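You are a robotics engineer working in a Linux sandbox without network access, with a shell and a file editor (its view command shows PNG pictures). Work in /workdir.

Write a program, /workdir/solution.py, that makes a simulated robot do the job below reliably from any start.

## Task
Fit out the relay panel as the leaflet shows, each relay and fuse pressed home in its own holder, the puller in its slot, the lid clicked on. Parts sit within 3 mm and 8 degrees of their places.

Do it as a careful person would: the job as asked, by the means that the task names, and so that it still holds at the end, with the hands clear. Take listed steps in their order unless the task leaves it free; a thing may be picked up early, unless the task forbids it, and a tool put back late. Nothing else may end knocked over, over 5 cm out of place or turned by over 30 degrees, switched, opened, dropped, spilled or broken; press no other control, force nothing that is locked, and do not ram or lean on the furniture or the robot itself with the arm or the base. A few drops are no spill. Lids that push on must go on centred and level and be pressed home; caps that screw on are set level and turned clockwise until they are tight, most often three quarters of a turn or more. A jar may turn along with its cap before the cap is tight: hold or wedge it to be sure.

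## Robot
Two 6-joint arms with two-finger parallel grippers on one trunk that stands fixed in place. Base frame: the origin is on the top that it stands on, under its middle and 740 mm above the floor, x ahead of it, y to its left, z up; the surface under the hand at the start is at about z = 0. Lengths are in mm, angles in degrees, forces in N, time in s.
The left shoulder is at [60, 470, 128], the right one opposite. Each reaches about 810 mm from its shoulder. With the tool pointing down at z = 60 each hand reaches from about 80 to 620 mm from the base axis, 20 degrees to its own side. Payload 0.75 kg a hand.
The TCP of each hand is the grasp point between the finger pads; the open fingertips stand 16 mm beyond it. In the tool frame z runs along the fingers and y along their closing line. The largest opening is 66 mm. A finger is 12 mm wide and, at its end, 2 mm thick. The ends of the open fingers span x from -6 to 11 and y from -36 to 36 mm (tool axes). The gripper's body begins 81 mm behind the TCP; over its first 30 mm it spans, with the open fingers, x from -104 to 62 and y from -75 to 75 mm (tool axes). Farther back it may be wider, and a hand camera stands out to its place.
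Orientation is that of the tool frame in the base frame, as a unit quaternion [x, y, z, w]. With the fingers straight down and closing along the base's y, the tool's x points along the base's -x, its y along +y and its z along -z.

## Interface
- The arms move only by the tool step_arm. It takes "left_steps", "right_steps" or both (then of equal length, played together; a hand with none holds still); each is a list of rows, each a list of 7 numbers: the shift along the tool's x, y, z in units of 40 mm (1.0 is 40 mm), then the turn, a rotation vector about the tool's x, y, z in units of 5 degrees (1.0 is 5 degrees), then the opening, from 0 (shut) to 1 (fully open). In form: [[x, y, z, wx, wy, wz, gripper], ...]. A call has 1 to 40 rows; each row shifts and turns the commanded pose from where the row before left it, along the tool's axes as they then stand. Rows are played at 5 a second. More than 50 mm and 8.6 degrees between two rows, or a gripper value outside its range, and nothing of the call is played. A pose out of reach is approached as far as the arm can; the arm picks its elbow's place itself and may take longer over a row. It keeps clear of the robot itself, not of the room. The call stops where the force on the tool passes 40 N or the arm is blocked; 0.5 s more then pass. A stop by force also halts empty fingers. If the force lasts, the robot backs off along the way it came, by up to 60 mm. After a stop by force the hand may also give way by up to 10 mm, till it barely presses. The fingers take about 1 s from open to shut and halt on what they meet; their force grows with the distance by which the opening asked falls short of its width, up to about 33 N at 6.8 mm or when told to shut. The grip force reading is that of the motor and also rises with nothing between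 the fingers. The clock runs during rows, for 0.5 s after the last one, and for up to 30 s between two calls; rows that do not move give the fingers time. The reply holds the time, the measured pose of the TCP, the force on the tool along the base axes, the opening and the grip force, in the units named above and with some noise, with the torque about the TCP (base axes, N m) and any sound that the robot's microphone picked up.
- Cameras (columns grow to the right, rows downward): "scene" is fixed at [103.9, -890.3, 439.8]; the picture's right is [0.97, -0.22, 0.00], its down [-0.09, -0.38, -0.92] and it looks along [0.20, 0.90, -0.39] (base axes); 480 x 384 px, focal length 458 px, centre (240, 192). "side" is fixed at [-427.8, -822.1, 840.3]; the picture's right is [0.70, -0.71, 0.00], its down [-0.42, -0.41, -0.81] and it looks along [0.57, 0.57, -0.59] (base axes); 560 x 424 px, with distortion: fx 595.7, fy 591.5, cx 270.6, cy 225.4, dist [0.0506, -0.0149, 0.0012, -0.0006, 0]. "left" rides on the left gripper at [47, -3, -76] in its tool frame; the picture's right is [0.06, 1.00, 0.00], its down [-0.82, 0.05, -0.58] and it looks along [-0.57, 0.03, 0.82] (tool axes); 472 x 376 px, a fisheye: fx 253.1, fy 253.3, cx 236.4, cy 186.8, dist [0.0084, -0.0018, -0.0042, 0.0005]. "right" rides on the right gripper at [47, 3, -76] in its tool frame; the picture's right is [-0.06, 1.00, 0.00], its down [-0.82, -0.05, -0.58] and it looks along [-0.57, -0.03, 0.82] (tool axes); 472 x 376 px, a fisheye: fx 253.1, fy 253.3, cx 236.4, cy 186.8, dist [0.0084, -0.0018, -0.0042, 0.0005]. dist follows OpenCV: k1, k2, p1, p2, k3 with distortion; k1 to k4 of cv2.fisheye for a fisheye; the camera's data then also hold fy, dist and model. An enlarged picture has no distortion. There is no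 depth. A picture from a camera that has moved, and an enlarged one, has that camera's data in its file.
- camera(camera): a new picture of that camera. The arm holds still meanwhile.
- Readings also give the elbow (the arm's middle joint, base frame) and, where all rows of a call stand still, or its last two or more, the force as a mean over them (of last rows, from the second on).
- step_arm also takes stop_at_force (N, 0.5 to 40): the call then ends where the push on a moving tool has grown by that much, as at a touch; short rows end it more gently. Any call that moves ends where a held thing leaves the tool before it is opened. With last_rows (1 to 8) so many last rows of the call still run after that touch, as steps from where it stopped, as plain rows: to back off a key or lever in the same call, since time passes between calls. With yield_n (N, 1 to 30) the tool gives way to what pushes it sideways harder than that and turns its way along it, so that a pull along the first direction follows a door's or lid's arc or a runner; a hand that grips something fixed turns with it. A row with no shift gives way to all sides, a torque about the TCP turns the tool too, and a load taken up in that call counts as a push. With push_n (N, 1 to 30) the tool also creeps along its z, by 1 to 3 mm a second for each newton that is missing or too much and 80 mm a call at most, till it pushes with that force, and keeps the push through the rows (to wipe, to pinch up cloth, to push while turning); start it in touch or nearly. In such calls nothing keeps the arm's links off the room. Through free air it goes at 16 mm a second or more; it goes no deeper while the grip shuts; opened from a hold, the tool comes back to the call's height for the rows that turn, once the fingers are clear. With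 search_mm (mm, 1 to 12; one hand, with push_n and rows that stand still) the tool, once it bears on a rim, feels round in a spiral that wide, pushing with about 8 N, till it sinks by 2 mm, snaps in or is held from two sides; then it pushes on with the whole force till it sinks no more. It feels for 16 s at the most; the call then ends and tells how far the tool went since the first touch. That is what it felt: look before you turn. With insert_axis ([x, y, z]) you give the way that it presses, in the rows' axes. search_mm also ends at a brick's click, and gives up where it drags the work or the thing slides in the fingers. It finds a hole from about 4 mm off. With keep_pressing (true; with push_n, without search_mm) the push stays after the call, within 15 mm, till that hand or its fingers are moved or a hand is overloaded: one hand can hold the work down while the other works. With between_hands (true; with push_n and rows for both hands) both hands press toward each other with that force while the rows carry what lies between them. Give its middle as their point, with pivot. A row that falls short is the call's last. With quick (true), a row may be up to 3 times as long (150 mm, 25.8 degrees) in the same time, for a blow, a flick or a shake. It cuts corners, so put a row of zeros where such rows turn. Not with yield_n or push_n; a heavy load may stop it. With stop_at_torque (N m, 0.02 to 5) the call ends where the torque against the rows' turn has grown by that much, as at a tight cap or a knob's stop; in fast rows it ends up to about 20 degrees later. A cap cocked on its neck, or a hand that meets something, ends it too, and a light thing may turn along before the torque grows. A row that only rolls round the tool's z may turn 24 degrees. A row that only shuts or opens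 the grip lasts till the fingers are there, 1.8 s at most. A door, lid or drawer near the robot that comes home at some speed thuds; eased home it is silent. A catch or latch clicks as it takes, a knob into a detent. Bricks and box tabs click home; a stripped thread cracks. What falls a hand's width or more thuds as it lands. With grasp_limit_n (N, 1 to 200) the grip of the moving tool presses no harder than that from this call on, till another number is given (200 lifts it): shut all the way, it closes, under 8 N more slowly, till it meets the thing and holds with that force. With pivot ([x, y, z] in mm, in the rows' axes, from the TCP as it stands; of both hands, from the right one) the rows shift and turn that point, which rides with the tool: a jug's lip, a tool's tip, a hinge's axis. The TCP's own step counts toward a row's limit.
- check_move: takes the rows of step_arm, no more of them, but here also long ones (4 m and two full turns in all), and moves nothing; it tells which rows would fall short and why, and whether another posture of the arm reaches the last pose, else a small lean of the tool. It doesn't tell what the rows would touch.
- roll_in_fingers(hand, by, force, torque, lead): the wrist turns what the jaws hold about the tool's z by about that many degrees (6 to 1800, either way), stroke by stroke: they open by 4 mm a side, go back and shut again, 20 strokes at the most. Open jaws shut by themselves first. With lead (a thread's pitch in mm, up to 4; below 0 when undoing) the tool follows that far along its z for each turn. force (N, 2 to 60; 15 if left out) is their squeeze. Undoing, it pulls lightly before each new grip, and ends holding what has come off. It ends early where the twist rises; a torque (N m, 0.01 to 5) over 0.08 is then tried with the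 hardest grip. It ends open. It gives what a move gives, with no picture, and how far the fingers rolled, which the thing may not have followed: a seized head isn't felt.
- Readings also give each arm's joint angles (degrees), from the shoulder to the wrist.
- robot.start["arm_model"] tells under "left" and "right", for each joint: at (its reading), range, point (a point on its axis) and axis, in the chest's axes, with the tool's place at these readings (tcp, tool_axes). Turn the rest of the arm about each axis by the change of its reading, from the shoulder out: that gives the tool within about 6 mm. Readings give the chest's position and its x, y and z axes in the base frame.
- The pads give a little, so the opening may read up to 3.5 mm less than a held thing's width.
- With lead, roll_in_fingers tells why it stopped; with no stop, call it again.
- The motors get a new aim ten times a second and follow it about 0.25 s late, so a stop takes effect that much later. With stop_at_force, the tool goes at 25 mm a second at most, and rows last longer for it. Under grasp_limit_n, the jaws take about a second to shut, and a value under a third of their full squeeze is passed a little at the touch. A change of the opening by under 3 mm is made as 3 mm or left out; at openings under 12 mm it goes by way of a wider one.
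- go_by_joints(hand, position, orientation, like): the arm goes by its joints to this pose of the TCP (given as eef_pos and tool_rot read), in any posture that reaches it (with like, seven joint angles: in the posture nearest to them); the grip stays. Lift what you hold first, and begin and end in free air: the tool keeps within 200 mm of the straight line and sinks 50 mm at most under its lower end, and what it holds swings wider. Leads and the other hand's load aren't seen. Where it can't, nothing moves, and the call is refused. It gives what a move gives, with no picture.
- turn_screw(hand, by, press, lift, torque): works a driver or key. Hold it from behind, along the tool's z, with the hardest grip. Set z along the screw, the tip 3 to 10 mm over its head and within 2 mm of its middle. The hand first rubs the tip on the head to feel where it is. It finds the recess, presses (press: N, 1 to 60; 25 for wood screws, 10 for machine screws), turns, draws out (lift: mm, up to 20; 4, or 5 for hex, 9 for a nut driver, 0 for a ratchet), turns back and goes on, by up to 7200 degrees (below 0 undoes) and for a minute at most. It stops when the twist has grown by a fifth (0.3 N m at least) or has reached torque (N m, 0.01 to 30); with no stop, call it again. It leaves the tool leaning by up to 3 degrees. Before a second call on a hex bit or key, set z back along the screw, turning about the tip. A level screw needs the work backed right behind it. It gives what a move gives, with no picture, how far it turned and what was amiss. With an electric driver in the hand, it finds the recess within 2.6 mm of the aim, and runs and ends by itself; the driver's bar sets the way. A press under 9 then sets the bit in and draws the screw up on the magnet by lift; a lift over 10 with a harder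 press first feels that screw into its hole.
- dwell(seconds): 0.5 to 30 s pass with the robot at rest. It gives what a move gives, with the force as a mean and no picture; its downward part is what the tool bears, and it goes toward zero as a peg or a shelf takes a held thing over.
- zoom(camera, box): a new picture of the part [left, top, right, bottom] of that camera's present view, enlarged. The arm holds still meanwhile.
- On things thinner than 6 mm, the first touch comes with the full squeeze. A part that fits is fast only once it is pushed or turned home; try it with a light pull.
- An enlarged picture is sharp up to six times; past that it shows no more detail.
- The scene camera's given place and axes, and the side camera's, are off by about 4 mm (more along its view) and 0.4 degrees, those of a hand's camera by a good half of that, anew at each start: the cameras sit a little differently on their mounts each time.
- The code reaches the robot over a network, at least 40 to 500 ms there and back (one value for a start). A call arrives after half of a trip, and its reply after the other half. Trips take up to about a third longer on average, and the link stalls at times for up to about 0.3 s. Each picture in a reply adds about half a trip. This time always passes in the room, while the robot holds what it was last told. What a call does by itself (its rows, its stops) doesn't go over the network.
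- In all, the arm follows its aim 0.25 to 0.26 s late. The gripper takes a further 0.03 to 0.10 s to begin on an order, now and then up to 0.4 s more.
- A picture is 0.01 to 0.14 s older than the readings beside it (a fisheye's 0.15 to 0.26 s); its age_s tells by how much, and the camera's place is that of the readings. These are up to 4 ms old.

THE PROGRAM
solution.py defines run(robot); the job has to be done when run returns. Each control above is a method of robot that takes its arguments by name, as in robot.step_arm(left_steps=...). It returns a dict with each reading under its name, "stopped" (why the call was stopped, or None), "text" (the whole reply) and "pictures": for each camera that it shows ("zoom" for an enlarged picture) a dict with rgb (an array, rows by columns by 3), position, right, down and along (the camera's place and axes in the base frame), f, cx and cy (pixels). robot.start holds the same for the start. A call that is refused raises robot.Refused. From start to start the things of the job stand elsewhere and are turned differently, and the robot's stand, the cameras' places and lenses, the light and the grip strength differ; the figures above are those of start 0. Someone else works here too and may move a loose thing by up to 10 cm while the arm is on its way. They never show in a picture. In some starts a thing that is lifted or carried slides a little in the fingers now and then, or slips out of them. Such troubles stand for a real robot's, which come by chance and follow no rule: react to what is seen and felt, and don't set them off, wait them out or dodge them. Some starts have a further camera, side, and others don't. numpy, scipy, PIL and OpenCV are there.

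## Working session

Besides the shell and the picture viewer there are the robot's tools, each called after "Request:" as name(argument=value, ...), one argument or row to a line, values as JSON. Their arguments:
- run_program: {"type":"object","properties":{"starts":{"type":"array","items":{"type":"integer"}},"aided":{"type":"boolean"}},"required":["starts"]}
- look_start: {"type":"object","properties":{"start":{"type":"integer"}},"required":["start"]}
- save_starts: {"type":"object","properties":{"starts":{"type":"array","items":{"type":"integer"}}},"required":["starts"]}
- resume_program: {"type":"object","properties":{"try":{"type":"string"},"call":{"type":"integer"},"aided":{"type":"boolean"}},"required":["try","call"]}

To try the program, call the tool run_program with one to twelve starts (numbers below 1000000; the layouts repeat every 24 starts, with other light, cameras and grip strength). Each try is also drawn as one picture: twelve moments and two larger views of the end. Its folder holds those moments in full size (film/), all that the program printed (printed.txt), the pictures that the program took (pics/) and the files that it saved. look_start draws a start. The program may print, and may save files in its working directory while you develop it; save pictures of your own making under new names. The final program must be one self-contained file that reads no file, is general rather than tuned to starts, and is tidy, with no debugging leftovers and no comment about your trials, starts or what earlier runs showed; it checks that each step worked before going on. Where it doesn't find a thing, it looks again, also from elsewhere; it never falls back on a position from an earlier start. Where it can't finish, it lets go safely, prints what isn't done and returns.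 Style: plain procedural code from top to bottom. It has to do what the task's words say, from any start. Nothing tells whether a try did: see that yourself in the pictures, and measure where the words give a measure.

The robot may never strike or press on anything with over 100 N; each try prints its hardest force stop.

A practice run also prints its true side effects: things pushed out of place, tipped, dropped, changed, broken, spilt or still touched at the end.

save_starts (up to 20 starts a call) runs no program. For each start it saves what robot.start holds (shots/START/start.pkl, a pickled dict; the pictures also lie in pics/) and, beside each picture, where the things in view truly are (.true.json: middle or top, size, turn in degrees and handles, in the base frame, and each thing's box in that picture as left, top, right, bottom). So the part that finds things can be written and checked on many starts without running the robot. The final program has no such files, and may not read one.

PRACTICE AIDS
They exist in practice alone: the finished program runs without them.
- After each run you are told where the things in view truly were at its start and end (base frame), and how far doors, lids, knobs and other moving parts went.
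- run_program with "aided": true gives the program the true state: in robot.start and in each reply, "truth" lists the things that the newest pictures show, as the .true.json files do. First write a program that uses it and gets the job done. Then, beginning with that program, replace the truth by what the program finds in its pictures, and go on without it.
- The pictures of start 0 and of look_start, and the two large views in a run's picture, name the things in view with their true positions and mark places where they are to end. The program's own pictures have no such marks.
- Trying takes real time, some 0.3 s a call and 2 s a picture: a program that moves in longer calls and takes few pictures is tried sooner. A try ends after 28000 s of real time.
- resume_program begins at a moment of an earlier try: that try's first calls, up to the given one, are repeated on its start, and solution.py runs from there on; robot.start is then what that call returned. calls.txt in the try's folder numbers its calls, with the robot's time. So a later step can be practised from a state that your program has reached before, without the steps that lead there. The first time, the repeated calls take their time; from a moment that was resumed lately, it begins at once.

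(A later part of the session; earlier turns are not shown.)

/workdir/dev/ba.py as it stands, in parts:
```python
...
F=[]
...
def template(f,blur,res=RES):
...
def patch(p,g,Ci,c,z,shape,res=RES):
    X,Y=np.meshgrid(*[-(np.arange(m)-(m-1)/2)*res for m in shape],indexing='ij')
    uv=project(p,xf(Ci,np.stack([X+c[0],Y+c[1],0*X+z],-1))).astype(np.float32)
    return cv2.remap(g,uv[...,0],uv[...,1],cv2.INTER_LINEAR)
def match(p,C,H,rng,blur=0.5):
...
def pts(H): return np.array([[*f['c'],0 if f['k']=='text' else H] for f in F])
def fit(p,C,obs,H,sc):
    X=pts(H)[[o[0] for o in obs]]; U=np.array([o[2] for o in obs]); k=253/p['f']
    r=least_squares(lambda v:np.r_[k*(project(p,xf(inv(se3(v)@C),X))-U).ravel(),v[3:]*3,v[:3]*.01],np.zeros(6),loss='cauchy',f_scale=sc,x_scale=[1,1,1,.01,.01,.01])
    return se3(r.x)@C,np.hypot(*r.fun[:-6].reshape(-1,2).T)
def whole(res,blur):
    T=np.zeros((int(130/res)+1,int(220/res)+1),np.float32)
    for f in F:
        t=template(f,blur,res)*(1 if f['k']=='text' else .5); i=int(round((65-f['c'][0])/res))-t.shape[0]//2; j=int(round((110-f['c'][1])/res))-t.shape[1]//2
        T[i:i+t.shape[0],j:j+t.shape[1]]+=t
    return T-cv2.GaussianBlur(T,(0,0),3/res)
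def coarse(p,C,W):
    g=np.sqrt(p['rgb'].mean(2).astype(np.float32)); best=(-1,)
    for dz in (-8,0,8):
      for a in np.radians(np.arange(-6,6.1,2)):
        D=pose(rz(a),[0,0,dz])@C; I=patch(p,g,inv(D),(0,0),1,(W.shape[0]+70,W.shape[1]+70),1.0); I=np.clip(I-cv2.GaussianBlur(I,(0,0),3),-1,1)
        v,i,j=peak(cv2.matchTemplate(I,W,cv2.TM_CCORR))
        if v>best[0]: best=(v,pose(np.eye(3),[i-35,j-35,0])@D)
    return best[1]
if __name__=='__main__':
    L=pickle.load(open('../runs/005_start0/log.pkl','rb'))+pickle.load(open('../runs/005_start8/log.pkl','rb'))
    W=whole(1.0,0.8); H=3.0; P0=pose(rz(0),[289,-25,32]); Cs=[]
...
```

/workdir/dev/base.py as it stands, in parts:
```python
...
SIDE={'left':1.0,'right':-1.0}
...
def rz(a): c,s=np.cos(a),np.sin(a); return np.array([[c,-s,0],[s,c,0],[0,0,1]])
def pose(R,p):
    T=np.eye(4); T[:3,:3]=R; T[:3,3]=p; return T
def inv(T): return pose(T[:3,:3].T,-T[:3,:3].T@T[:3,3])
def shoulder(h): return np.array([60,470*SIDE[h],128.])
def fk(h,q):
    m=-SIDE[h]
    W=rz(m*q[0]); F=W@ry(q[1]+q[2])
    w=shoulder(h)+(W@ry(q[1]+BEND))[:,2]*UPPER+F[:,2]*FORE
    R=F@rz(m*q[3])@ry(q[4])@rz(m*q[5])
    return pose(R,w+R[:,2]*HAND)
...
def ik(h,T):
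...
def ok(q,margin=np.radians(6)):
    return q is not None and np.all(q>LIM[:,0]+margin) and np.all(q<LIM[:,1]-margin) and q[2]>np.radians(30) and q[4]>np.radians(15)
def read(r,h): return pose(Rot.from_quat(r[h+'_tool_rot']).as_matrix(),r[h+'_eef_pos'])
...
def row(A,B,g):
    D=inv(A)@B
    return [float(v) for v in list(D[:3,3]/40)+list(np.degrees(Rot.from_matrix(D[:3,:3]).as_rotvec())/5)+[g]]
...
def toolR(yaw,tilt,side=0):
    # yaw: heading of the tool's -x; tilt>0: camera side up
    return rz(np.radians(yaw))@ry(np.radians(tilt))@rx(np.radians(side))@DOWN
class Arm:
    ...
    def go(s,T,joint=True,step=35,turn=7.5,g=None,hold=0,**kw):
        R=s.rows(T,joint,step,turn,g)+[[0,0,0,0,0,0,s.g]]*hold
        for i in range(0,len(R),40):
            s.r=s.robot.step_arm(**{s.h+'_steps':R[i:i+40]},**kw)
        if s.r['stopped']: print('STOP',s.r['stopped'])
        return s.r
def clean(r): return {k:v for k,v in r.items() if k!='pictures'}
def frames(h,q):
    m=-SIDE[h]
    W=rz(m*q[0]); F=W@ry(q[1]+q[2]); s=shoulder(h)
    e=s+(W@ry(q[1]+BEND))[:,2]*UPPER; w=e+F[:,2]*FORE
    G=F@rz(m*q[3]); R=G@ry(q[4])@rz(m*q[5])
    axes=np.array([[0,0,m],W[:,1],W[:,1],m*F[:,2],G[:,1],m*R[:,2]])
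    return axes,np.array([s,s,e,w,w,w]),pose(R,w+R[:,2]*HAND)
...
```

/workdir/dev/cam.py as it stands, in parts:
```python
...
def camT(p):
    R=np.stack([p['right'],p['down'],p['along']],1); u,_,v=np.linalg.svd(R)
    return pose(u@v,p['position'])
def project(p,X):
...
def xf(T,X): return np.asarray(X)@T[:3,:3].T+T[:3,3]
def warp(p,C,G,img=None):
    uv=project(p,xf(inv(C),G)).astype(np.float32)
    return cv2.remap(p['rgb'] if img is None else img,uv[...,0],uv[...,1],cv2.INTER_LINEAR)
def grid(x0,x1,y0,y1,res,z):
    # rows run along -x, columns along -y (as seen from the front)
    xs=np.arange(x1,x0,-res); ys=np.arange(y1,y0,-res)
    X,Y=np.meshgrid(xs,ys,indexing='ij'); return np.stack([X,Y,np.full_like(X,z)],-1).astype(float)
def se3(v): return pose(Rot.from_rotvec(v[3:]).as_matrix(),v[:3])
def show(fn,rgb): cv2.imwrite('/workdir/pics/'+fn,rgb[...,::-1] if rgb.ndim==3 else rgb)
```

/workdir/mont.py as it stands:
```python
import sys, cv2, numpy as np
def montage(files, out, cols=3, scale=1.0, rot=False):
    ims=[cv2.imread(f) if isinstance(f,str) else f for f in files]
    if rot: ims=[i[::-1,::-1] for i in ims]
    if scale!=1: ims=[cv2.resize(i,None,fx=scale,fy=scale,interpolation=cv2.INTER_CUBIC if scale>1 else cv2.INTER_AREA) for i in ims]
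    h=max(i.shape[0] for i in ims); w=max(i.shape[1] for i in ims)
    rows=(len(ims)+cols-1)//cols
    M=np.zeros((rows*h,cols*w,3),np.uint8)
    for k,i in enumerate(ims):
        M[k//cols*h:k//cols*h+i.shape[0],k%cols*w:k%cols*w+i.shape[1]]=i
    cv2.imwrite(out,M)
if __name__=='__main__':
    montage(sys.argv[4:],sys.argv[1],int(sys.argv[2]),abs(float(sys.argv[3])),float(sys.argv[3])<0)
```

```bash
cd /workdir/dev; cat > ba2.py <<'EOF'
from ba import *
from scipy.sparse import lil_matrix
L=pickle.load(open('../runs/005_start0/log.pkl','rb'))+pickle.load(open('../runs/005_start8/log.pkl','rb'))
Cs=pickle.load(open('cs.pkl','rb')); P=[l['pic'] for l in L]; H=3.0
W=whole(1.0,0.8); P0=pose(rz(0),[289,-25,32])
Z=[l['pic'] for l in pickle.load(open('../runs/006_start0/log.pkl','rb'))[:6]]
for i in (0,2,4):
    C=coarse(Z[i],inv(P0)@camT(Z[i]),W)
    for rng,sc in ((6,3),(4,1.5),(2.5,.7)): C,e=fit(Z[i],C,match(Z[i],C,H,rng),H,sc)
    P.append(Z[i+1]); Cs.append(C)
for rnd in range(3):
    O=[match(p,C,H,2.0 if rnd else 3) for p,C in zip(P,Cs)]
    if rnd==0:
        for k,(p,C,o) in enumerate(zip(P,Cs,O)): Cs[k],_=fit(p,C,o,H,.7)
    n=len(F); X0=pts(H); txt=np.array([f['k']=='text' for f in F])
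    idx=[np.array([o[0] for o in ob]) for ob in O]; U=[np.array([o[2] for o in ob]) for ob in O]
    def res(v):
        X=X0.copy(); X[:,:2]+=v[:2*n].reshape(-1,2); X[~txt,2]+=v[2*n]
        out=[(253/p['f'])*(project(p,xf(inv(se3(v[2*n+1+6*k:2*n+7+6*k])@Cs[k]),X[idx[k]]))-U[k]).ravel() for k,p in enumerate(P)]
        return np.concatenate(out+[v[:2*n]*0.02])
    m=sum(2*len(i) for i in idx)+2*n; S=lil_matrix((m,2*n+1+6*len(P)),dtype=int); r=0
    for k,ii in enumerate(idx):
        for i in ii: S[r:r+2,2*i:2*i+2]=1; S[r:r+2,2*n]=1; S[r:r+2,2*n+1+6*k:2*n+7+6*k]=1; r+=2
    for i in range(2*n): S[r+i,i]=1
    s=least_squares(res,np.zeros(S.shape[1]),jac_sparsity=S,loss='cauchy',f_scale=0.4,x_scale='jac',max_nfev=25)
    v=s.x
    for i,f in enumerate(F): f['c']=list(np.array(f['c'])+v[2*i:2*i+2])
    H+=v[2*n]; Cs=[se3(v[2*n+1+6*k:2*n+7+6*k])@C for k,C in enumerate(Cs)]
    print('H',H,'median err',np.median(np.abs(s.fun)))
    # sizes
    gs=[np.sqrt(p['rgb'].mean(2).astype(np.float32)) for p in P]
    groups={}
    for i,f in enumerate(F): groups.setdefault(f['k'] if f['k']!='text' else f['t'],[]).append(i)
    for name,ii in groups.items():
        f=F[ii[0]]; shp=np.array(template(f,.5).shape)+16
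        Is=[patch(P[k],gs[k],inv(Cs[k]),F[i]['c'],0 if f['k']=='text' else H,shp) for k in range(len(P)) for i in ii if i in idx[k] and (k>79 or k%2==rnd%2)]
        I=np.median([(a-a.mean())/a.std() for a in Is],0).astype(np.float32); best=(-1,)
        for a in np.arange(-.6,.61,.2):
            for b in np.arange(-.6,.61,.2):
                g=dict(f,s=[f['s'][0]+a,f['s'][1]+b]); t=template(g,.5)
                sc=cv2.matchTemplate(I,t,cv2.TM_CCOEFF_NORMED).max()
                if sc>best[0]: best=(sc,g['s'])
        for i in ii: F[i]['s']=best[1]; F[i].pop(('T',.5),None)
for f in F: print(f['k'],f.get('t',''),np.array(f['c']),np.array(f['s']))
pickle.dump((F,H,Cs),open('ba.pkl','wb'))
G=grid(-70,70,-125,60,0.125,H)
ims=[warp(P[k],Cs[k],G) for k in (80,81,82)]
show('t.png',(255*(np.max(ims,0)/255.)**.6).astype(np.uint8)[:,300:])
EOF
time python3 ba2.py
```

```text
H 3.5906213269408704 median err 0.10028483060724966
H 3.4953526952846694 median err 0.0822774346975955
H 3.4316949550861175 median err 0.07240726648384563
cube  [37.43 83.87] [31. 31.]
cube  [37.32 37.31] [31. 31.]
cube  [37.12 -9.28] [31. 31.]
micro  [ 36.92 -49.79] [25.9 18.4]
micro  [ 36.75 -86.26] [25.9 18.4]
maxi  [-4.14 82.01] [12.1 32.3]
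maxi  [-4.31 36.42] [12.1 32.3]
maxi  [-4.45 -9.14] [12.1 32.3]
maxi  [ -4.58 -54.62] [12.1 32.3]
slot  [ -4.67 -91.99] [11.5 14.9]
mini  [-38.67  91.96] [22.   8.4]
mini  [-38.73  69.2 ] [22.   8.4]
mini  [-38.78  46.42] [22.   8.4]
mini  [-38.84  23.63] [22.   8.4]
mini  [-38.92   0.87] [22.   8.4]
mini  [-39.   -21.87] [22.   8.4]
mini  [-39.05 -44.64] [22.   8.4]
mini  [-39.09 -67.33] [22.   8.4]
mini  [-39.19 -89.99] [22.   8.4]
text FAN [16.91 84.05] [ 5.7 14.7]
text GLOW [16.83 37.42] [ 5.5 23.1]
text PUMP [16.69 -9.25] [ 5.7 21.5]
text HORN [ 18.95 -49.66] [ 4.5 17.3]
text LAMP [ 18.89 -86.55] [ 4.7 17.7]
text 60 A [-15.12  82.3 ] [ 5.5 14.9]
text 40 A [-15.27  36.72] [ 5.5 14.7]
text 50 A [-15.39  -8.8 ] [ 5.5 14.7]
text 30 A [-15.55 -54.26] [ 5.5 14.7]
text 5 [-54.82  92.28] [5.3 4.5]
text 10 [-54.91  69.17] [5.3 7.3]
text 15 [-54.94  46.37] [5.7 7.7]
text 20 [-54.92  23.94] [5.3 8.1]
text 10 [-55.09   0.84] [5.3 7.3]
text 30 [-55.13 -21.55] [5.1 8.1]
text 25 [-55.12 -44.25] [5.3 8.1]
text 15 [-55.21 -67.35] [5.7 7.7]
text 3 [-55.34 -89.69] [5.1 4.5]
real	0m15.671s
user	0m15.296s
sys	0m0.576s
```

View /workdir/pics/t.png

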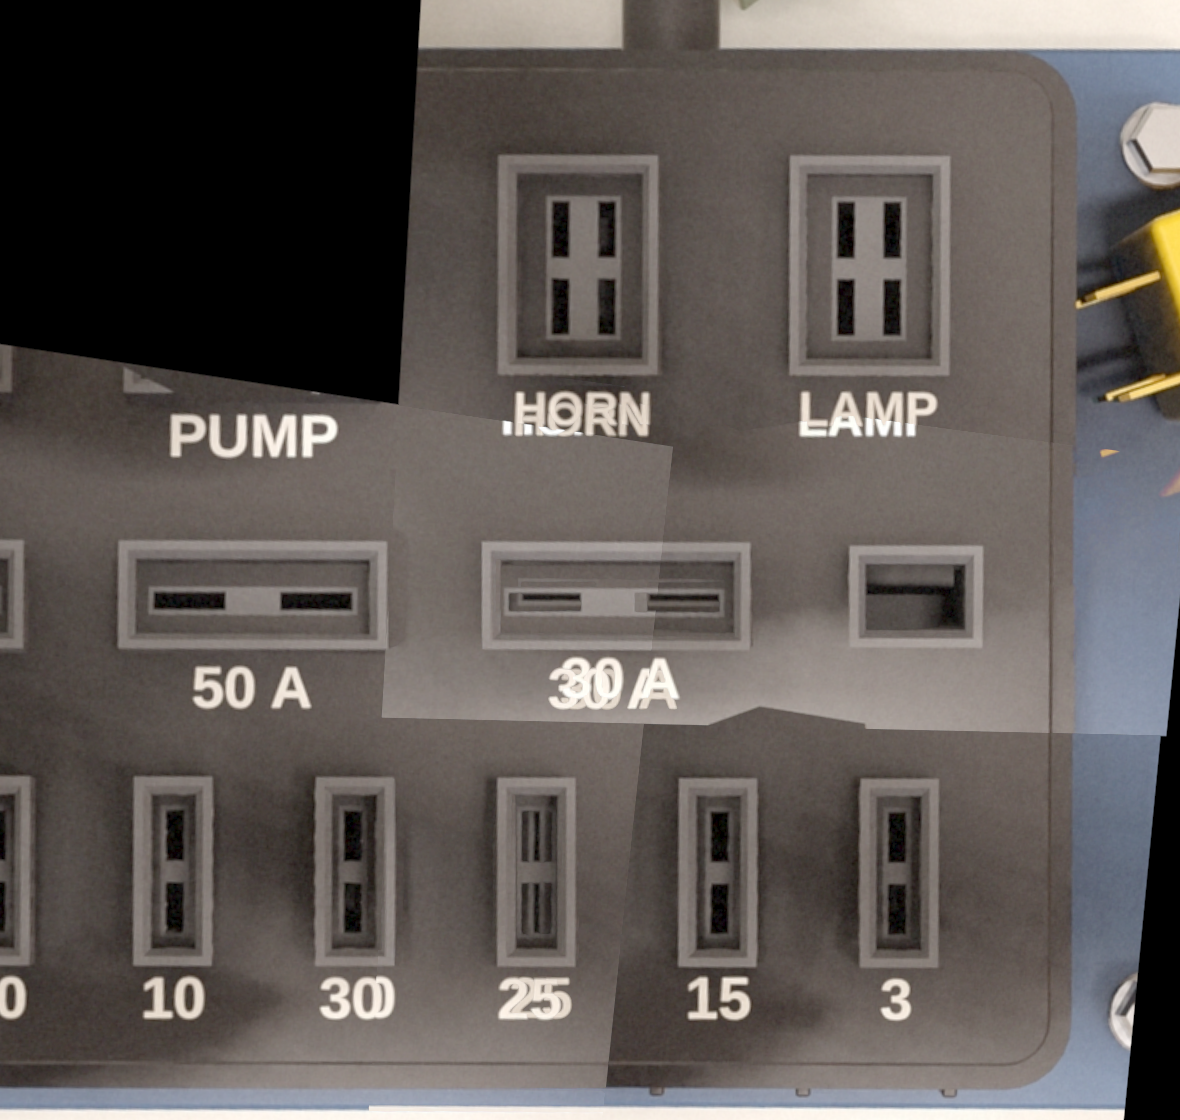

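```bash
cd /workdir/dev; cat > kin.py <<'EOF'
from ba import *
F,H,Cs=pickle.load(open('ba.pkl','rb'))
SC=1.0105
Cs=[pose(C[:3,:3],C[:3,3]*SC) for C in Cs]
def grav(h,q):
    A,P,T=frames(h,q)
    g=lambda c:np.einsum('ij,ij->i',A,np.cross(c-P,[0,0,-1.]))/1000
    e=P[2]; w=P[3]; hand=w+T[:3,2]*100
    t=1.0*g(hand)+0.0*g(w)
    t[:3]+=0.8*g((e+w)/2)[:3]+0.4*g(w)[:3]; t[:2]+=0.8*g(P[1]*.3+e*.7)[:2]
    return t*9.81
for run,off in (('005_start0',0),('005_start8',40)):
    L=pickle.load(open(f'../runs/{run}/log.pkl','rb'))
    D=[]; prev={}
    for i,l in enumerate(L):
        h=l['h']; q=ik(h,read(l['r'],h)); mv=np.sign(q-prev.get(h,q)); prev[h]=q
        if off+i==61: continue
        M=np.mean([inv(read(x['r'],h))@camT(x['pic']) for x in L if x['h']==h],0); u,_,vt=np.linalg.svd(M[:3,:3]); M[:3,:3]=u@vt
        q=ik(h,camT(l['pic'])@inv(M))
        D.append((h,q,M,Cs[off+i],grav(h,q),mv))
    for name,use in (('none',''),('off','o'),('off+cam','oc'),('off+cam+grav','ocg'),('cam+grav','cg'),('+backlash','ocgb'),('+backlash+gsign','ocgbs'),('+base','ocgbsB'),('+lin','ocgbsBl')):
        def res(v,ret=False):
            P=pose(rz(v[3]/57.3),np.array([289,-25,32])+v[:3]); out=[]
            for h,q,M,C,g,mv in D:
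                w=v[4:].reshape(2,-1)[0 if h=='left' else 1]
                dq=w[:6]*('o' in use)+w[6:12]*g*('g' in use)+w[12:18]*mv*('b' in use)+w[24:30]*np.tanh(g/0.1)*('s' in use)+w[36:42]*q*('l' in use)
                B=pose(np.eye(3),shoulder(h))@se3(w[30:36]*[1,1,1,1/57.3,1/57.3,1/57.3]*('B' in use))@pose(np.eye(3),-shoulder(h))
                T=B@fk(h,q+np.radians(dq))@M@se3(w[18:24]*[1,1,1,1/57.3,1/57.3,1/57.3]*('c' in use))
                tip=inv(M)@pose(np.eye(3),[0,0,16])
                A=T@tip; Bm=P@C@tip
                out.append(np.r_[A[:3,3]-Bm[:3,3],2*np.degrees(Rot.from_matrix(A[:3,:3]@Bm[:3,:3].T).as_rotvec())])
            if ret: return np.array(out)
            return np.r_[np.ravel(out),v[4:]*0.1]
        s=least_squares(res,np.zeros(4+84),max_nfev=8); r=res(s.x,True)
        print(run,name,'rms',r.std(0)/[1,1,1,2,2,2],'panel',s.x[:4])
        if use in('ocg','ocgbs'):
            for w in s.x[4:].reshape(2,-1): print('   off',w[:6],'grav',w[6:12],'bl',w[12:18],'cam',w[18:24],'gs',w[24:30])
EOF
time python3 kin.py
```

```text
005_start0 none rms [3.42 4.88 2.41 2.33 1.07 1.05] panel [10.28 -9.13 -2.91  1.06]
005_start0 off rms [0.9  0.9  0.58 0.19 0.28 0.12] panel [13.87 -5.84  0.32  0.09]
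005_start0 off+cam rms [0.25 0.32 0.46 0.12 0.19 0.08] panel [14.73 -5.57  3.7   0.06]
005_start0 off+cam+grav rms [0.22 0.27 0.39 0.12 0.19 0.07] panel [13.26 -4.71  4.5   0.14]
   off [-0.92 -1.05 -0.09  2.3  -1.42 -2.  ] grav [-0.    0.04  0.08  0.18 -0.29 -0.  ] bl [ 0. -0. -0. -0.  0. -0.] cam [ 1.43  0.78 -3.3  -0.06 -0.31  0.77] gs [-0.  0. -0. -0.  0. -0.]
   off [ 0.2  -0.24  0.22 -0.21 -2.25  1.48] grav [ 0.   -0.01 -0.05  0.07 -0.16 -0.  ] bl [-0. -0.  0.  0. -0.  0.] cam [ 1.09  0.35 -3.96  0.28 -0.42  0.4 ] gs [0. 0. 0. 0. 0. 0.]
005_start0 cam+grav rms [1.46 1.21 1.23 0.55 0.99 0.86] panel [13.08 -5.96 21.96  0.51]
005_start0 +backlash rms [0.21 0.25 0.38 0.12 0.18 0.07] panel [13.12 -4.57  4.55  0.15]
005_start0 +backlash+gsign rms [0.21 0.24 0.38 0.12 0.19 0.07] panel [13.28 -4.64  4.49  0.14]
   off [-0.94 -0.58 -0.14  2.33 -1.44 -2.14] grav [-0.    0.05  0.12  0.28 -0.02  0.  ] bl [ 0.01 -0.03 -0.04 -0.02 -0.01  0.14] cam [ 1.56  0.77 -3.21 -0.1  -0.3   0.82] gs [-0.   -0.58 -0.14 -0.07 -0.16 -0.  ]
   off [ 0.2  -0.11  0.14 -0.21 -2.26  1.5 ] grav [-0.   -0.01 -0.06  0.03 -0.07  0.  ] bl [-0.   -0.02 -0.02  0.01 -0.   -0.03] cam [ 1.08  0.35 -4.03  0.29 -0.43  0.42] gs [-0.   -0.11  0.14  0.02 -0.01  0.  ]
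005_start0 +base rms [0.2  0.19 0.19 0.09 0.16 0.06] panel [13.37 -5.44  3.44  0.09]
005_start0 +lin rms [0.19 0.17 0.15 0.08 0.16 0.05] panel [13.19 -6.1   4.02  0.06]
005_start8 none rms [3.28 5.41 6.96 2.08 1.55 1.1 ] panel [ 4.98 -8.06  5.82  0.02]
005_start8 off rms [1.33 1.65 0.69 0.2  0.27 0.23] panel [ 2.55 -7.44  8.07  0.18]
005_start8 off+cam rms [0.44 0.36 0.4  0.18 0.25 0.11] panel [ 2.82 -7.67  4.1   0.28]
005_start8 off+cam+grav rms [0.43 0.36 0.32 0.16 0.24 0.1 ] panel [ 4.66 -7.74  3.61  0.18]
   off [ 1.51  1.46 -1.22 -3.29  0.47  1.79] grav [-0.   -0.02 -0.05 -0.48 -0.04 -0.  ] bl [ 0.  0.  0.  0. -0. -0.] cam [-1.41  1.09  3.   -0.03  0.23 -0.61] gs [-0. -0. -0. -0. -0.  0.]
   off [ 1.9   0.62 -0.47 -5.03 -0.05  2.66] grav [ 0.   -0.03  0.01 -0.08 -0.01 -0.  ] bl [-0.  0.  0.  0.  0. -0.] cam [ 2.62 -1.35  0.99  0.3  -0.34  0.37] gs [0. 0. 0. 0. 0. 0.]
005_start8 cam+grav rms [2.89 2.73 6.17 2.03 1.44 0.89] panel [ 6.53 -6.16  8.91 -1.3 ]
005_start8 +backlash rms [0.4  0.34 0.29 0.16 0.23 0.09] panel [ 5.01 -8.11  3.69  0.14]
005_start8 +backlash+gsign rms [0.41 0.32 0.3  0.16 0.22 0.09] panel [ 4.84 -7.94  3.67  0.17]
   off [ 1.52  0.81 -1.   -3.33  0.55  1.86] grav [ 0.   -0.03  0.08 -0.65 -0.6   0.  ] bl [-0.01  0.06  0.09 -0.01 -0.03  0.07] cam [-1.61  1.05  2.97  0.03  0.11 -0.57] gs [ 0.    0.81 -1.    0.09  0.25 -0.  ]
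   off [ 1.87  0.27 -0.25 -5.02 -0.03  2.63] grav [-0.   -0.02  0.02 -0.08 -0.27  0.  ] bl [ 0.01 -0.01  0.02  0.02  0.    0.03] cam [ 2.61 -1.35  1.04  0.31 -0.34  0.35] gs [-0.    0.27 -0.25  0.01  0.08  0.  ]
005_start8 +base rms [0.24 0.17 0.22 0.09 0.15 0.05] panel [ 7.3  -6.9   5.84 -0.04]
005_start8 +lin rms [0.24 0.16 0.17 0.08 0.15 0.04] panel [ 7.15 -7.42  6.31 -0.08]
real	1m8.618s
user	1m21.210s
sys	0m0.145s
```

```bash
cd /workdir; sed -i 's/and q\[4\]>np.radians(15)/and q[4]>np.radians(15) and q[0]<np.radians(74.5)/' dev/base.py; cat > dev/e4.py <<'EOF'
def run(robot):
    log=[]
    A={h:Arm(robot,h) for h in SIDE}
    def rec(h,name,**kw): log.append(dict(h=h,name=name,cmd=A[h].cmd.copy(),r=clean(A[h].r),**kw))
    def sync(h,T):
        A[h].r=robot.go_by_joints(hand=h,position=list(T[:3,3]),orientation=list(Rot.from_matrix(T[:3,:3]).as_quat())); A[h].cmd=T.copy(); rec(h,'sync')
    def zoom(h,name,u,v,s):
        c=robot.zoom(camera=h,box=[int(u-s/2),int(v-s/2),int(u+s/2),int(v+s/2)]); rec(h,name,pic=c['pictures']['zoom'])
    def aim(h,tgt,yaw,tilt,d):
        R=toolR(yaw,tilt); ax=R@np.array([-0.45,0,0.89])
        T=pose(R,np.array(tgt)-ax*d-R@np.array([47,0,-76]))
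        if not ok(ik(h,T)): print('bad',tgt,yaw,tilt); return False
        A[h].go(T,hold=3); rec(h,'move'); return True
    sync('left',pose(toolR(0,0),[300,330,230]))
    h='right'; a=A[h]
    T=pose(toolR(-90,40),[270,-60,90]); sync(h,T); q0=ik(h,T)
    for i in range(3): a.r=robot.dwell(seconds=0.5); rec(h,'dwell')
    for d in (0.5,1,1.25,1.5,1.6,1.7,1.8,2.3,2,1.7,1.4,1.1,0.8,0.5,0.2,0.1,0,-2,2):
        a.go(fk(h,q0+np.radians(d)*np.array([1,-1,1,1,-1,1]))); rec(h,'step',d=d)
        if d in (1.5,2.3,-2,2):
            for i in range(3): a.r=robot.dwell(seconds=0.5); rec(h,'dwell')
    # press on the panel's top, tilted
    for yaw,tilt in ((-90,40),(180,40),(0,0)):
        R=toolR(yaw,tilt); p=np.array([282,-70,0])-R[:,2]*16
        sync(h,pose(R,p+[0,0,110])); a.go(pose(R,p+[0,0,55]),joint=False,g=0,hold=5); rec(h,'above')
        for z in (45,40,35,30,25,20,15,10,20,30,40,55):
            a.go(pose(R,p+[0,0,z]),joint=False,hold=3)
            rec(h,'press',z=z,**({'pic':robot.camera(camera=h)['pictures'][h]} if z in (45,25,10,55) else {}))
            if a.r['stopped']: break
        a.go(pose(R,p+[0,0,110]),joint=False,g=1)
    sync(h,pose(toolR(0,0),[350,-200,150]))
    for name,p in (('brown',[443,-183,8]),('maxi',[375,-227,4]),('sgreen',[454,-97,3]),('blue',[378,-448,8])):
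        for yaw,tilt in ((-20,20),(-110,10)):
            if aim(h,p,yaw,tilt,165): zoom(h,name,236,150,130)
    pickle.dump(log,open('log.pkl','wb'))
EOF
cat dev/base.py dev/e4.py > solution.py
```

```text
(no output)
```

Request:
run_program(
  starts=[0],
)

```text
start 0: the program crashed; ended at 53 s after 52 calls; force stops 1, the hardest at 40 N; side effects: none; picture: runs/008_start0/film.png
truly, at the start (base frame, mm): fuse puller middle [253.0, 169.0, 22.0], turned -90.0 degrees; black relay middle [113.0, -308.0, 14.0], turned 94.0 degrees; yellow relay middle [329.0, -166.0, 20.0], turned -77.0 degrees; grey relay middle [150.0, 24.0, 14.0], turned 129.0 degrees; small brown relay middle [443.0, -183.0, 8.0], turned -4.0 degrees; small blue relay middle [378.0, -448.0, 8.0], turned -29.0 degrees; large blue fuse middle [412.0, -346.0, 4.0], turned -99.0 degrees; large orange fuse middle [163.0, -374.0, 4.0], turned -78.0 degrees; large red fuse middle [375.0, -227.0, 4.0], turned 143.0 degrees; large green fuse middle [399.0, -100.0, 4.0], turned -52.0 degrees; small orange fuse middle [279.0, 383.0, 3.0], turned -108.0 degrees; small red fuse middle [122.0, 339.0, 3.0], turned -132.0 degrees; small blue fuse middle [420.0, 13.0, 3.0], turned 62.0 degrees; small yellow fuse middle [107.0, 131.0, 3.0], turned 59.0 degrees; small red fuse middle [172.0, -122.0, 3.0], turned -139.0 degrees; small green fuse middle [454.0, -97.0, 3.0], turned 70.0 degrees
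truly, at the end (base frame, mm): fuse puller middle [253.0, 169.0, 22.0], turned -90.0 degrees; black relay middle [113.0, -308.0, 14.0], turned 94.0 degrees; yellow relay middle [329.0, -166.0, 20.0], turned -77.0 degrees; grey relay middle [150.0, 24.0, 14.0], turned 129.0 degrees; small brown relay middle [443.0, -183.0, 8.0], turned -4.0 degrees; small blue relay middle [378.0, -448.0, 8.0], turned -29.0 degrees; large blue fuse middle [412.0, -346.0, 4.0], turned -99.0 degrees; large orange fuse middle [163.0, -374.0, 4.0], turned -78.0 degrees; large red fuse middle [375.0, -227.0, 4.0], turned 143.0 degrees; large green fuse middle [399.0, -100.0, 4.0], turned -52.0 degrees; small orange fuse middle [279.0, 383.0, 3.0], turned -108.0 degrees; small red fuse middle [122.0, 339.0, 3.0], turned -132.0 degrees; small blue fuse middle [420.0, 13.0, 3.0], turned 62.0 degrees; small yellow fuse middle [107.0, 131.0, 3.0], turned 59.0 degrees; small red fuse middle [172.0, -122.0, 3.0], turned -139.0 degrees; small green fuse middle [454.0, -97.0, 3.0], turned 70.0 degrees
STOP stopped in row 3 (right hand): the force on the tool passed its limit at 40 N (the readings are from after the stop); the commanded pose is now the measured one
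Traceback (most recent call last):
  File "solution.py", line 96, in run
    sync(h,pose(R,p+[0,0,110])); a.go(pose(R,p+[0,0,55]),joint=False,g=0,hold=5); rec(h,'above')
    ~~~~^^^^^^^^^^^^^^^^^^^^^^^
  File "solution.py", line 77, in sync
    A[h].r=robot.go_by_joints(hand=h,position=list(T[:3,3]),orientation=list(Rot.from_matrix(T[:3,:3]).as_quat())); A[h].cmd=T.copy(); rec(h,'sync')
           ~~~~~~~~~~~~~~~~~~^^^^^^^^^^^^^^^^^^^^^^^^^^^^^^^^^^^^^^^^^^^^^^^^^^^^^^^^^^^^^^^^^^^^^^^^^^^^^^^^^^^^^
Refused: it found no way there; nothing moved
```

```bash
cd /workdir/dev; cat ../runs/008*/printed.txt; python3 - <<'EOF'
from cam import *
import sys; sys.path.insert(0,'..')
from mont import montage
np.set_printoptions(precision=2,suppress=True,linewidth=200)
L=pickle.load(open('../runs/008_start0/log.pkl','rb'))
h='right'; q0=ik(h,L[1]['cmd']); sg=np.array([1,-1,1,1,-1,1])
for l in L[1:]:
    r=l['r']; q=ik(h,read(r,h))
    if l['name'] in('dwell','step'): print(l['name'][0],l.get('d',''),r['clock'],np.degrees(q-q0)*sg)
    if l['name'] in('press','above'): print(l.get('z'),np.array(r[h+'_eef_pos'])-l['cmd'][:3,3],r[h+'_eef_pos'],np.degrees(ik(h,l['cmd'])-q),r[h+'_mean force'],r['stopped'] or '')
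g=lambda im:(255*(im/255.)**0.7).astype(np.uint8)
montage([g(l['pic']['rgb'][...,::-1]) for l in L[-16:] if 'pic' in l and 'model' not in l['pic']],'../pics/m.png',4,0.7)
EOF
```

```text
STOP stopped in row 3 (right hand): the force on the tool passed its limit at 40 N (the readings are from after the stop); the commanded pose is now the measured one
Traceback (most recent call last):
  File "solution.py", line 96, in run
    sync(h,pose(R,p+[0,0,110])); a.go(pose(R,p+[0,0,55]),joint=False,g=0,hold=5); rec(h,'above')
    ~~~~^^^^^^^^^^^^^^^^^^^^^^^
  File "solution.py", line 77, in sync
    A[h].r=robot.go_by_joints(hand=h,position=list(T[:3,3]),orientation=list(Rot.from_matrix(T[:3,:3]).as_quat())); A[h].cmd=T.copy(); rec(h,'sync')
           ~~~~~~~~~~~~~~~~~~^^^^^^^^^^^^^^^^^^^^^^^^^^^^^^^^^^^^^^^^^^^^^^^^^^^^^^^^^^^^^^^^^^^^^^^^^^^^^^^^^^^^^
Refused: it found no way there; nothing movedTraceback (most recent call last):
  File "<stdin>", line 5, in <module>
FileNotFoundError: [Errno 2] No such file or directory: '../runs/008_start0/log.pkl'
```

View /workdir/pics/m.png

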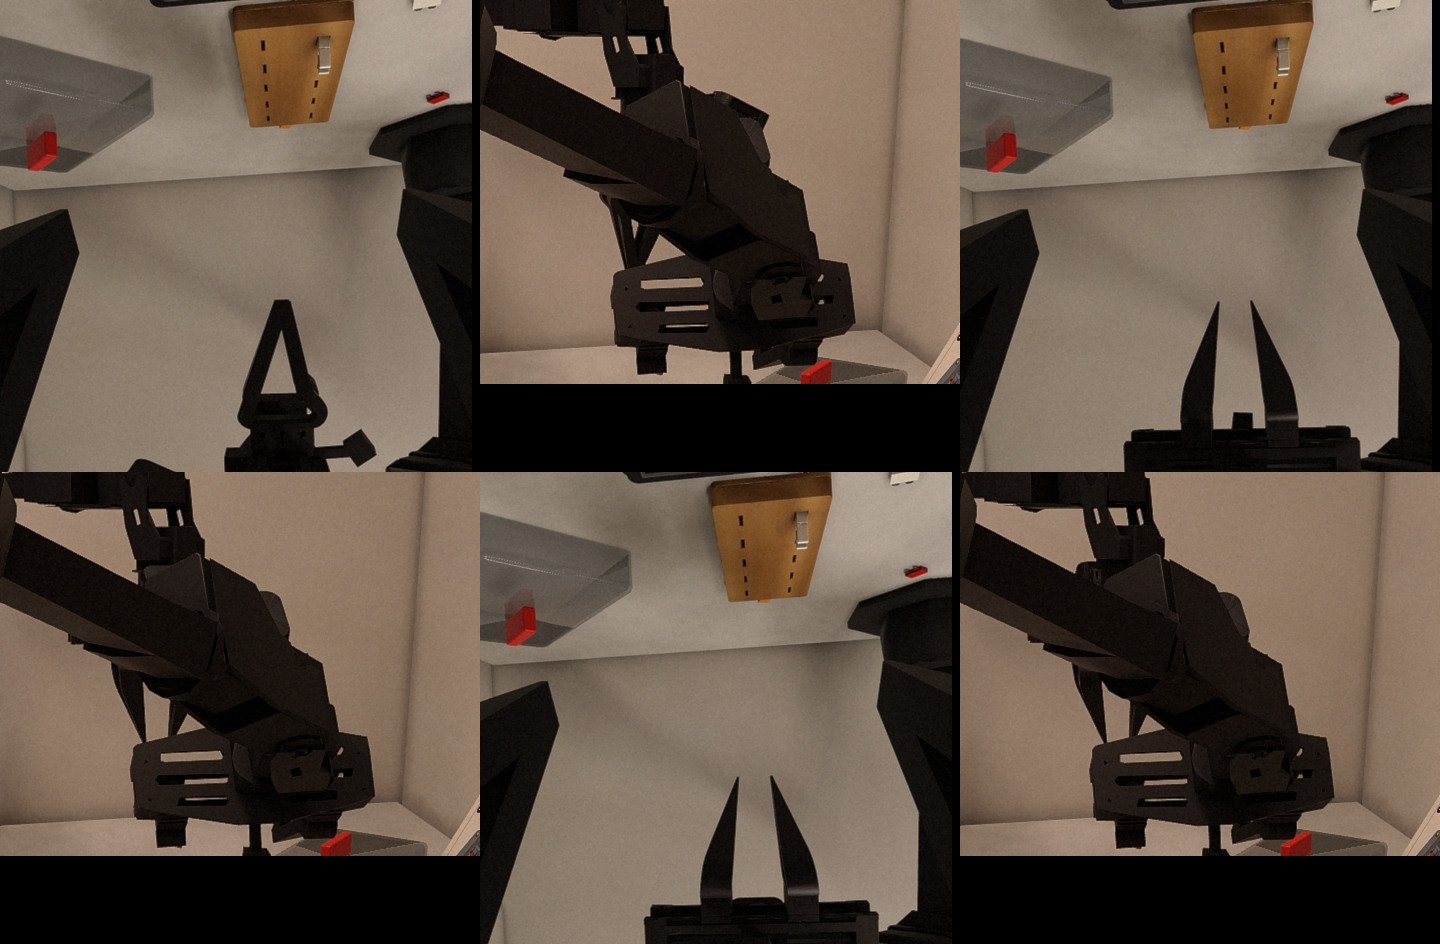

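```bash
cd /workdir; python3 - <<'EOF'
s=open('dev/e4.py').read()
s=s.replace("def run(robot):\n    log=[]","def run(robot):\n    log=[]\n    try: main(robot,log)\n    finally: pickle.dump(log,open('log.pkl','wb'))\ndef main(robot,log):")
s=s.replace("((-90,40),(180,40),(0,0))","((-90,40),(0,40),(0,0))").replace("(45,40,35,30,25,20,15,10,20,30,40,55)","(45,40,35,30,25,20,25,30,40,55)").replace("(45,25,10,55)","(45,30,20,55)")
s=s.replace("    h='right'; a=A[h]\n","""    h='right'; a=A[h]
    for w in (76,77,80,85,90,100,115,140):
        q=ik(h,a.cmd); P=[a.cmd]+[fk(h,np.r_[np.radians(x),q[1:]]) for x in (60,w)]
        print(w,robot.check_move(right_steps=[row(x,y,1) for x,y in zip(P,P[1:])])['text'][28:])
""")
open('dev/e4.py','w').write(s)
EOF
cat dev/base.py dev/e4.py > solution.py
```

```text
(no output)
```

Request:
run_program(
  starts=[0],
)

```text
start 0: the program ran to its end; ended at 128 s after 118 calls; force stops 0; side effects: none; picture: runs/009_start0/film.png
truly, at the start (base frame, mm): fuse puller middle [253.0, 169.0, 22.0], turned -90.0 degrees; black relay middle [113.0, -308.0, 14.0], turned 94.0 degrees; yellow relay middle [329.0, -166.0, 20.0], turned -77.0 degrees; grey relay middle [150.0, 24.0, 14.0], turned 129.0 degrees; small brown relay middle [443.0, -183.0, 8.0], turned -4.0 degrees; small blue relay middle [378.0, -448.0, 8.0], turned -29.0 degrees; large blue fuse middle [412.0, -346.0, 4.0], turned -99.0 degrees; large orange fuse middle [163.0, -374.0, 4.0], turned -78.0 degrees; large red fuse middle [375.0, -227.0, 4.0], turned 143.0 degrees; large green fuse middle [399.0, -100.0, 4.0], turned -52.0 degrees; small orange fuse middle [279.0, 383.0, 3.0], turned -108.0 degrees; small red fuse middle [122.0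, 339.0, 3.0], turned -132.0 degrees; small blue fuse middle [420.0, 13.0, 3.0], turned 62.0 degrees; small yellow fuse middle [107.0, 131.0, 3.0], turned 59.0 degrees; small red fuse middle [172.0, -122.0, 3.0], turned -139.0 degrees; small green fuse middle [454.0, -97.0, 3.0], turned 70.0 degrees
truly, at the end (base frame, mm): fuse puller middle [253.0, 169.0, 22.0], turned -90.0 degrees; black relay middle [113.0, -308.0, 14.0], turned 94.0 degrees; yellow relay middle [329.0, -166.0, 20.0], turned -77.0 degrees; grey relay middle [150.0, 24.0, 14.0], turned 129.0 degrees; small brown relay middle [443.0, -183.0, 8.0], turned -4.0 degrees; small blue relay middle [378.0, -448.0, 8.0], turned -29.0 degrees; large blue fuse middle [412.0, -346.0, 4.0], turned -99.0 degrees; large orange fuse middle [163.0, -374.0, 4.0], turned -78.0 degrees; large red fuse middle [375.0, -227.0, 4.0], turned 143.0 degrees; large green fuse middle [399.0, -100.0, 4.0], turned -52.0 degrees; small orange fuse middle [279.0, 383.0, 3.0], turned -108.0 degrees; small red fuse middle [122.0, 339.0, 3.0], turned -132.0 degrees; small blue fuse middle [420.0, 13.0, 3.0], turned 62.0 degrees; small yellow fuse middle [107.0, 131.0, 3.0], turned 59.0 degrees; small red fuse middle [172.0, -122.0, 3.0], turned -139.0 degrees; small green fuse middle [454.0, -97.0, 3.0], turned 70.0 degrees
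76 
77  row 2 (row 2: the arm would meet the robot's body; short by 5.0 mm and 1.0 degrees; no clear posture reaches the last pose from here; it does with the tool turned by [-14.0, 5.0, 0.0] degrees about the base axes)
80  row 2 (row 2: the arm would meet the robot's body; short by 27.0 mm and 4.0 degrees; no clear posture reaches the last pose from here; it does with the tool turned by [-7.0, 13.0, 0.0] degrees about the base axes)
85  row 2 (row 2: the arm would meet the robot's body; short by 61.0 mm and 8.0 degrees; no clear posture reaches the last pose from here; it does with the tool turned by [-17.0, 25.0, 0.0] degrees about the base axes)
90  row 2 (row 2: the arm would meet the robot's body; short by 97.0 mm and 14.0 degrees; no clear posture reaches the last pose from here; it does with the tool turned by [3.0, 30.0, 0.0] degrees about the base axes)
100  row 2 (row 2: the arm would meet the robot's body; short by 165.0 mm and 24.0 degrees; no clear posture reaches the last pose from here)
115  row 2 (row 2: the arm would meet the robot's body; short by 260.0 mm and 37.0 degrees; no clear posture reaches the last pose from here)
140  row 2 (row 2: the arm would meet the robot's body; short by 401.0 mm and 61.0 degrees; no clear posture reaches the last pose from here)
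```

```bash
cd /workdir/dev; python3 - <<'EOF'
from cam import *
import sys; sys.path.insert(0,'..')
from mont import montage
np.set_printoptions(precision=2,suppress=True,linewidth=200)
L=pickle.load(open('../runs/009_start0/log.pkl','rb'))
h='right'; q0=ik(h,L[1]['cmd']); sg=np.array([1,-1,1,1,-1,1])
for l in L[1:]:
    r=l['r']; q=ik(h,read(r,h))
    if l['name'] in('dwell','step'): print(l['name'][0],l.get('d',''),r['clock'],np.degrees(q-q0)*sg)
    if l['name'] in('press','above'): print(l.get('z'),np.array(r[h+'_eef_pos'])-l['cmd'][:3,3],r[h+'_eef_pos'][2],np.degrees(ik(h,l['cmd'])-q),r[h+'_mean force'],r['stopped'] or '')
g=lambda im:(255*(im/255.)**0.7).astype(np.uint8)
montage([g(l['pic']['rgb'][...,::-1]) for l in L[-16:] if 'pic' in l and 'model' not in l['pic']],'../pics/m4.png',4,0.7)
EOF
```

```text
d  5.5 [-0.24 -1.45  0.05 -0.17 -0.2  -0.2 ]
d  6.6 [-0.23 -1.42  0.1  -0.15 -0.18 -0.2 ]
d  7.7 [-0.22 -1.4   0.13 -0.14 -0.17 -0.21]
s 0.5 8.4 [ 0.01 -0.76  0.79  0.82  0.08  0.01]
s 1 9.4 [ 0.72 -0.24  1.06  0.21  0.76  1.56]
s 1.25 10.3 [ 0.85 -0.1   1.46  1.47  1.24  0.77]
s 1.5 11.1 [1.17 0.1  1.66 1.2  1.44 1.06]
d  12.2 [1.22 0.19 1.75 1.2  1.48 1.1 ]
d  13.3 [1.21 0.2  1.77 1.21 1.48 1.08]
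d  14.4 [1.2  0.17 1.67 0.97 1.3  1.25]
s 1.6 15.2 [1.23 0.21 1.8  1.48 1.45 1.32]
s 1.7 16.0 [1.22 0.22 1.82 1.47 1.41 1.24]
s 1.8 16.8 [1.4  0.32 1.81 1.38 1.34 1.63]
s 2.3 17.6 [1.77 0.86 2.47 2.53 1.94 1.5 ]
d  18.6 [1.77 0.87 2.51 2.57 1.96 1.45]
d  19.7 [1.79 0.9  2.55 2.58 1.98 1.45]
d  20.8 [1.79 0.92 2.58 2.59 1.99 1.44]
s 2 21.6 [1.78 0.92 2.53 2.71 1.9  1.37]
d  22.7 [1.77 0.93 2.55 2.73 1.89 1.35]
d  23.8 [1.76 0.95 2.56 2.74 1.89 1.33]
d  24.9 [1.77 0.96 2.58 2.74 1.9  1.34]
s 1.7 25.6 [1.83 0.95 2.6  1.49 1.57 1.43]
s 1.4 26.4 [1.57 0.94 2.44 1.68 1.44 1.34]
s 1.1 27.2 [1.63 0.82 1.94 0.27 1.36 1.99]
s 0.8 28.0 [1.11 0.41 1.71 0.48 0.97 1.39]
s 0.5 28.8 [0.76 0.27 1.63 0.46 0.81 1.01]
s 0.2 29.6 [ 0.4  -0.    1.25  0.07  0.2   0.6 ]
s 0.1 30.4 [ 0.29 -0.05  1.16 -0.07  0.    0.69]
s 0 31.3 [ 0.28 -0.    1.19 -0.13  0.08  0.52]
s -2 32.1 [-1.9  -2.1  -0.72 -1.96 -1.87 -1.78]
d  33.2 [-1.85 -2.05 -0.64 -1.99 -1.72 -1.93]
d  34.3 [-1.87 -2.07 -0.69 -2.03 -1.76 -1.9 ]
d  35.4 [-1.87 -2.08 -0.73 -2.06 -1.78 -1.87]
s 2 36.2 [1.76 0.74 2.15 1.54 1.69 1.41]
d  37.3 [1.76 0.84 2.31 1.63 1.81 1.53]
d  38.4 [1.75 0.87 2.33 1.59 1.77 1.49]
d  39.5 [1.75 0.88 2.37 1.63 1.79 1.45]
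None [-2.2  -2.62 -3.26] 64.0 [-0.03  0.02 -0.62 -0.06  0.11  0.12] [0.33, 0.75, 1.94] 
45 [-1.3  -2.12 -2.56] 54.7 [ 0.01 -0.03 -0.38  0.22  0.05 -0.33] [0.38, 0.69, 2.08] 
40 [-0.9  -1.32 -2.96] 49.3 [-0.03 -0.21 -0.2   0.21  0.08 -0.35] [0.66, 0.75, 2.05] 
35 [-0.6  -0.62  0.24] 47.5 [-0.    0.14 -0.13  0.14 -0.05 -0.24] [-1.49, -4.99, 8.69] 
30 [0.1  0.18 5.14] 47.4 [ 0.08  0.71 -0.03  0.17 -0.28 -0.42] [-3.25, -8.74, 14.89] 
25 [ 0.2   0.28 10.24] 47.5 [ 0.26  1.38 -0.12 -0.09 -0.71 -0.05] [-5.72, -13.56, 21.14] 
20 [ 0.5   0.78 15.14] 47.4 [ 0.31  2.05 -0.24 -0.38 -0.81  0.1 ] [-8.17, -18.32, 26.5] 
25 [ 0.4   0.78 10.04] 47.3 [ 0.14  1.35 -0.12 -0.21 -0.41 -0.11] [-6.62, -11.28, 19.45] 
30 [0.4  0.78 4.94] 47.2 [ 0.02  0.64 -0.08 -0.46 -0.02  0.12] [-2.67, -3.42, 10.88] 
40 [-0.4  -1.12 -4.76] 47.5 [-0.04 -0.5  -0.17 -0.06  0.29  0.01] [1.56, 2.8, 1.52] 
55 [ -4.8   -5.32 -16.26] 51.0 [-0.14 -1.4  -1.01 -0.09  0.36  0.46] [-0.02, -0.12, -3.45] 
None [-2.18  0.2  -7.56] 59.7 [-0.13 -0.72 -0.43 -0.2   0.45 -0.17] [0.81, 0.99, 1.87] 
45 [-1.58  0.7  -5.96] 51.3 [-0.11 -0.69 -0.11 -0.23  0.29 -0.29] [1.15, 0.72, 4.7] 
40 [-1.58  0.6  -0.96] 51.3 [-0.05 -0.29  0.09 -0.42 -0.24 -0.27] [-0.47, -1.5, 8.1] 
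35 [-1.48  0.5   4.04] 51.3 [ 0.09  0.11  0.22 -0.79 -0.75 -0.25] [2.9, 1.06, 13.68] 
30 [-1.48  0.4   9.04] 51.3 [ 0.19  0.47  0.43 -1.09 -1.35 -0.31] [2.33, -0.14, 18.3] 
25 [-1.48  0.3  14.04] 51.3 [ 0.24  0.98  0.46 -1.23 -1.73 -0.36] [1.57, -1.9, 21.26] 
20 [-1.38  0.2  19.04] 51.3 [ 0.32  1.43  0.57 -1.43 -2.21 -0.41] [1.17, -3.38, 26.19] 
25 [-1.38  0.3  14.04] 51.3 [ 0.33  0.92  0.48 -1.44 -1.79 -0.02] [-1.17, -4.51, 21.8] 
30 [-1.48  0.3   8.94] 51.2 [ 0.32  0.53  0.19 -1.39 -1.19  0.31] [0.11, -2.43, 17.78] 
40 [-1.48  0.5  -0.96] 51.3 [ 0.18 -0.18 -0.29 -0.94  0.02  0.14] [-3.46, -3.21, 7.04] 
55 [ -3.08  -3.4  -13.46] 53.8 [ 0.05 -1.34 -0.85 -0.13  0.12  0.2 ] [-2.42, -3.27, -1.41] 
None [ 0.5 -1.2 -3.4] 67.6 [ 0.13 -0.67  0.4  -0.01 -0.65  0.14] [0.33, 0.38, 1.67] 
45 [ 0.4 -1.5 -3.3] 57.7 [ 0.16 -0.56  0.24 -0.07 -0.5   0.19] [0.63, 0.75, 1.8] 
40 [ 0.  -1.9 -3.4] 52.6 [ 0.14 -0.48  0.08 -0.07 -0.43  0.17] [0.3, 0.82, 1.91] 
35 [ 0.  -2.4 -2.1] 48.9 [ 0.17 -0.3   0.06 -0.07 -0.58  0.2 ] [0.39, 0.6, 6.98] 
30 [ 0.  -2.4  2.9] 48.9 [ 0.17  0.09  0.45 -0.07 -1.36  0.2 ] [-1.9, -4.26, 12.72] 
25 [ 0.  -2.5  7.9] 48.9 [ 0.16  0.61  0.63 -0.02 -1.91  0.17] [-2.31, -5.85, 19.4] 
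20 [ 0.  -2.5 12.9] 48.9 [ 0.23  1.06  0.94 -0.19 -2.62  0.31] [-4.51, -10.49, 26.99] 
25 [ 0.  -2.5  7.9] 48.9 [ 0.23  0.64  0.59 -0.19 -1.85  0.31] [-3.41, -7.25, 20.45] 
30 [ 0.  -2.4  2.9] 48.9 [ 0.22  0.22  0.24 -0.19 -1.08  0.3 ] [-3.43, -6.93, 13.87] 
40 [-0.9 -4.4 -7.1] 48.9 [ 0.19 -0.62 -0.46 -0.04 -0.26  0.32] [-1.47, -3.15, 0.68] 
55 [ -2.4  -5.7 -16.6] 54.4 [ 0.04 -1.71 -0.63  0.12 -0.21 -0.01] [-0.21, -1.4, -2.36] 
```

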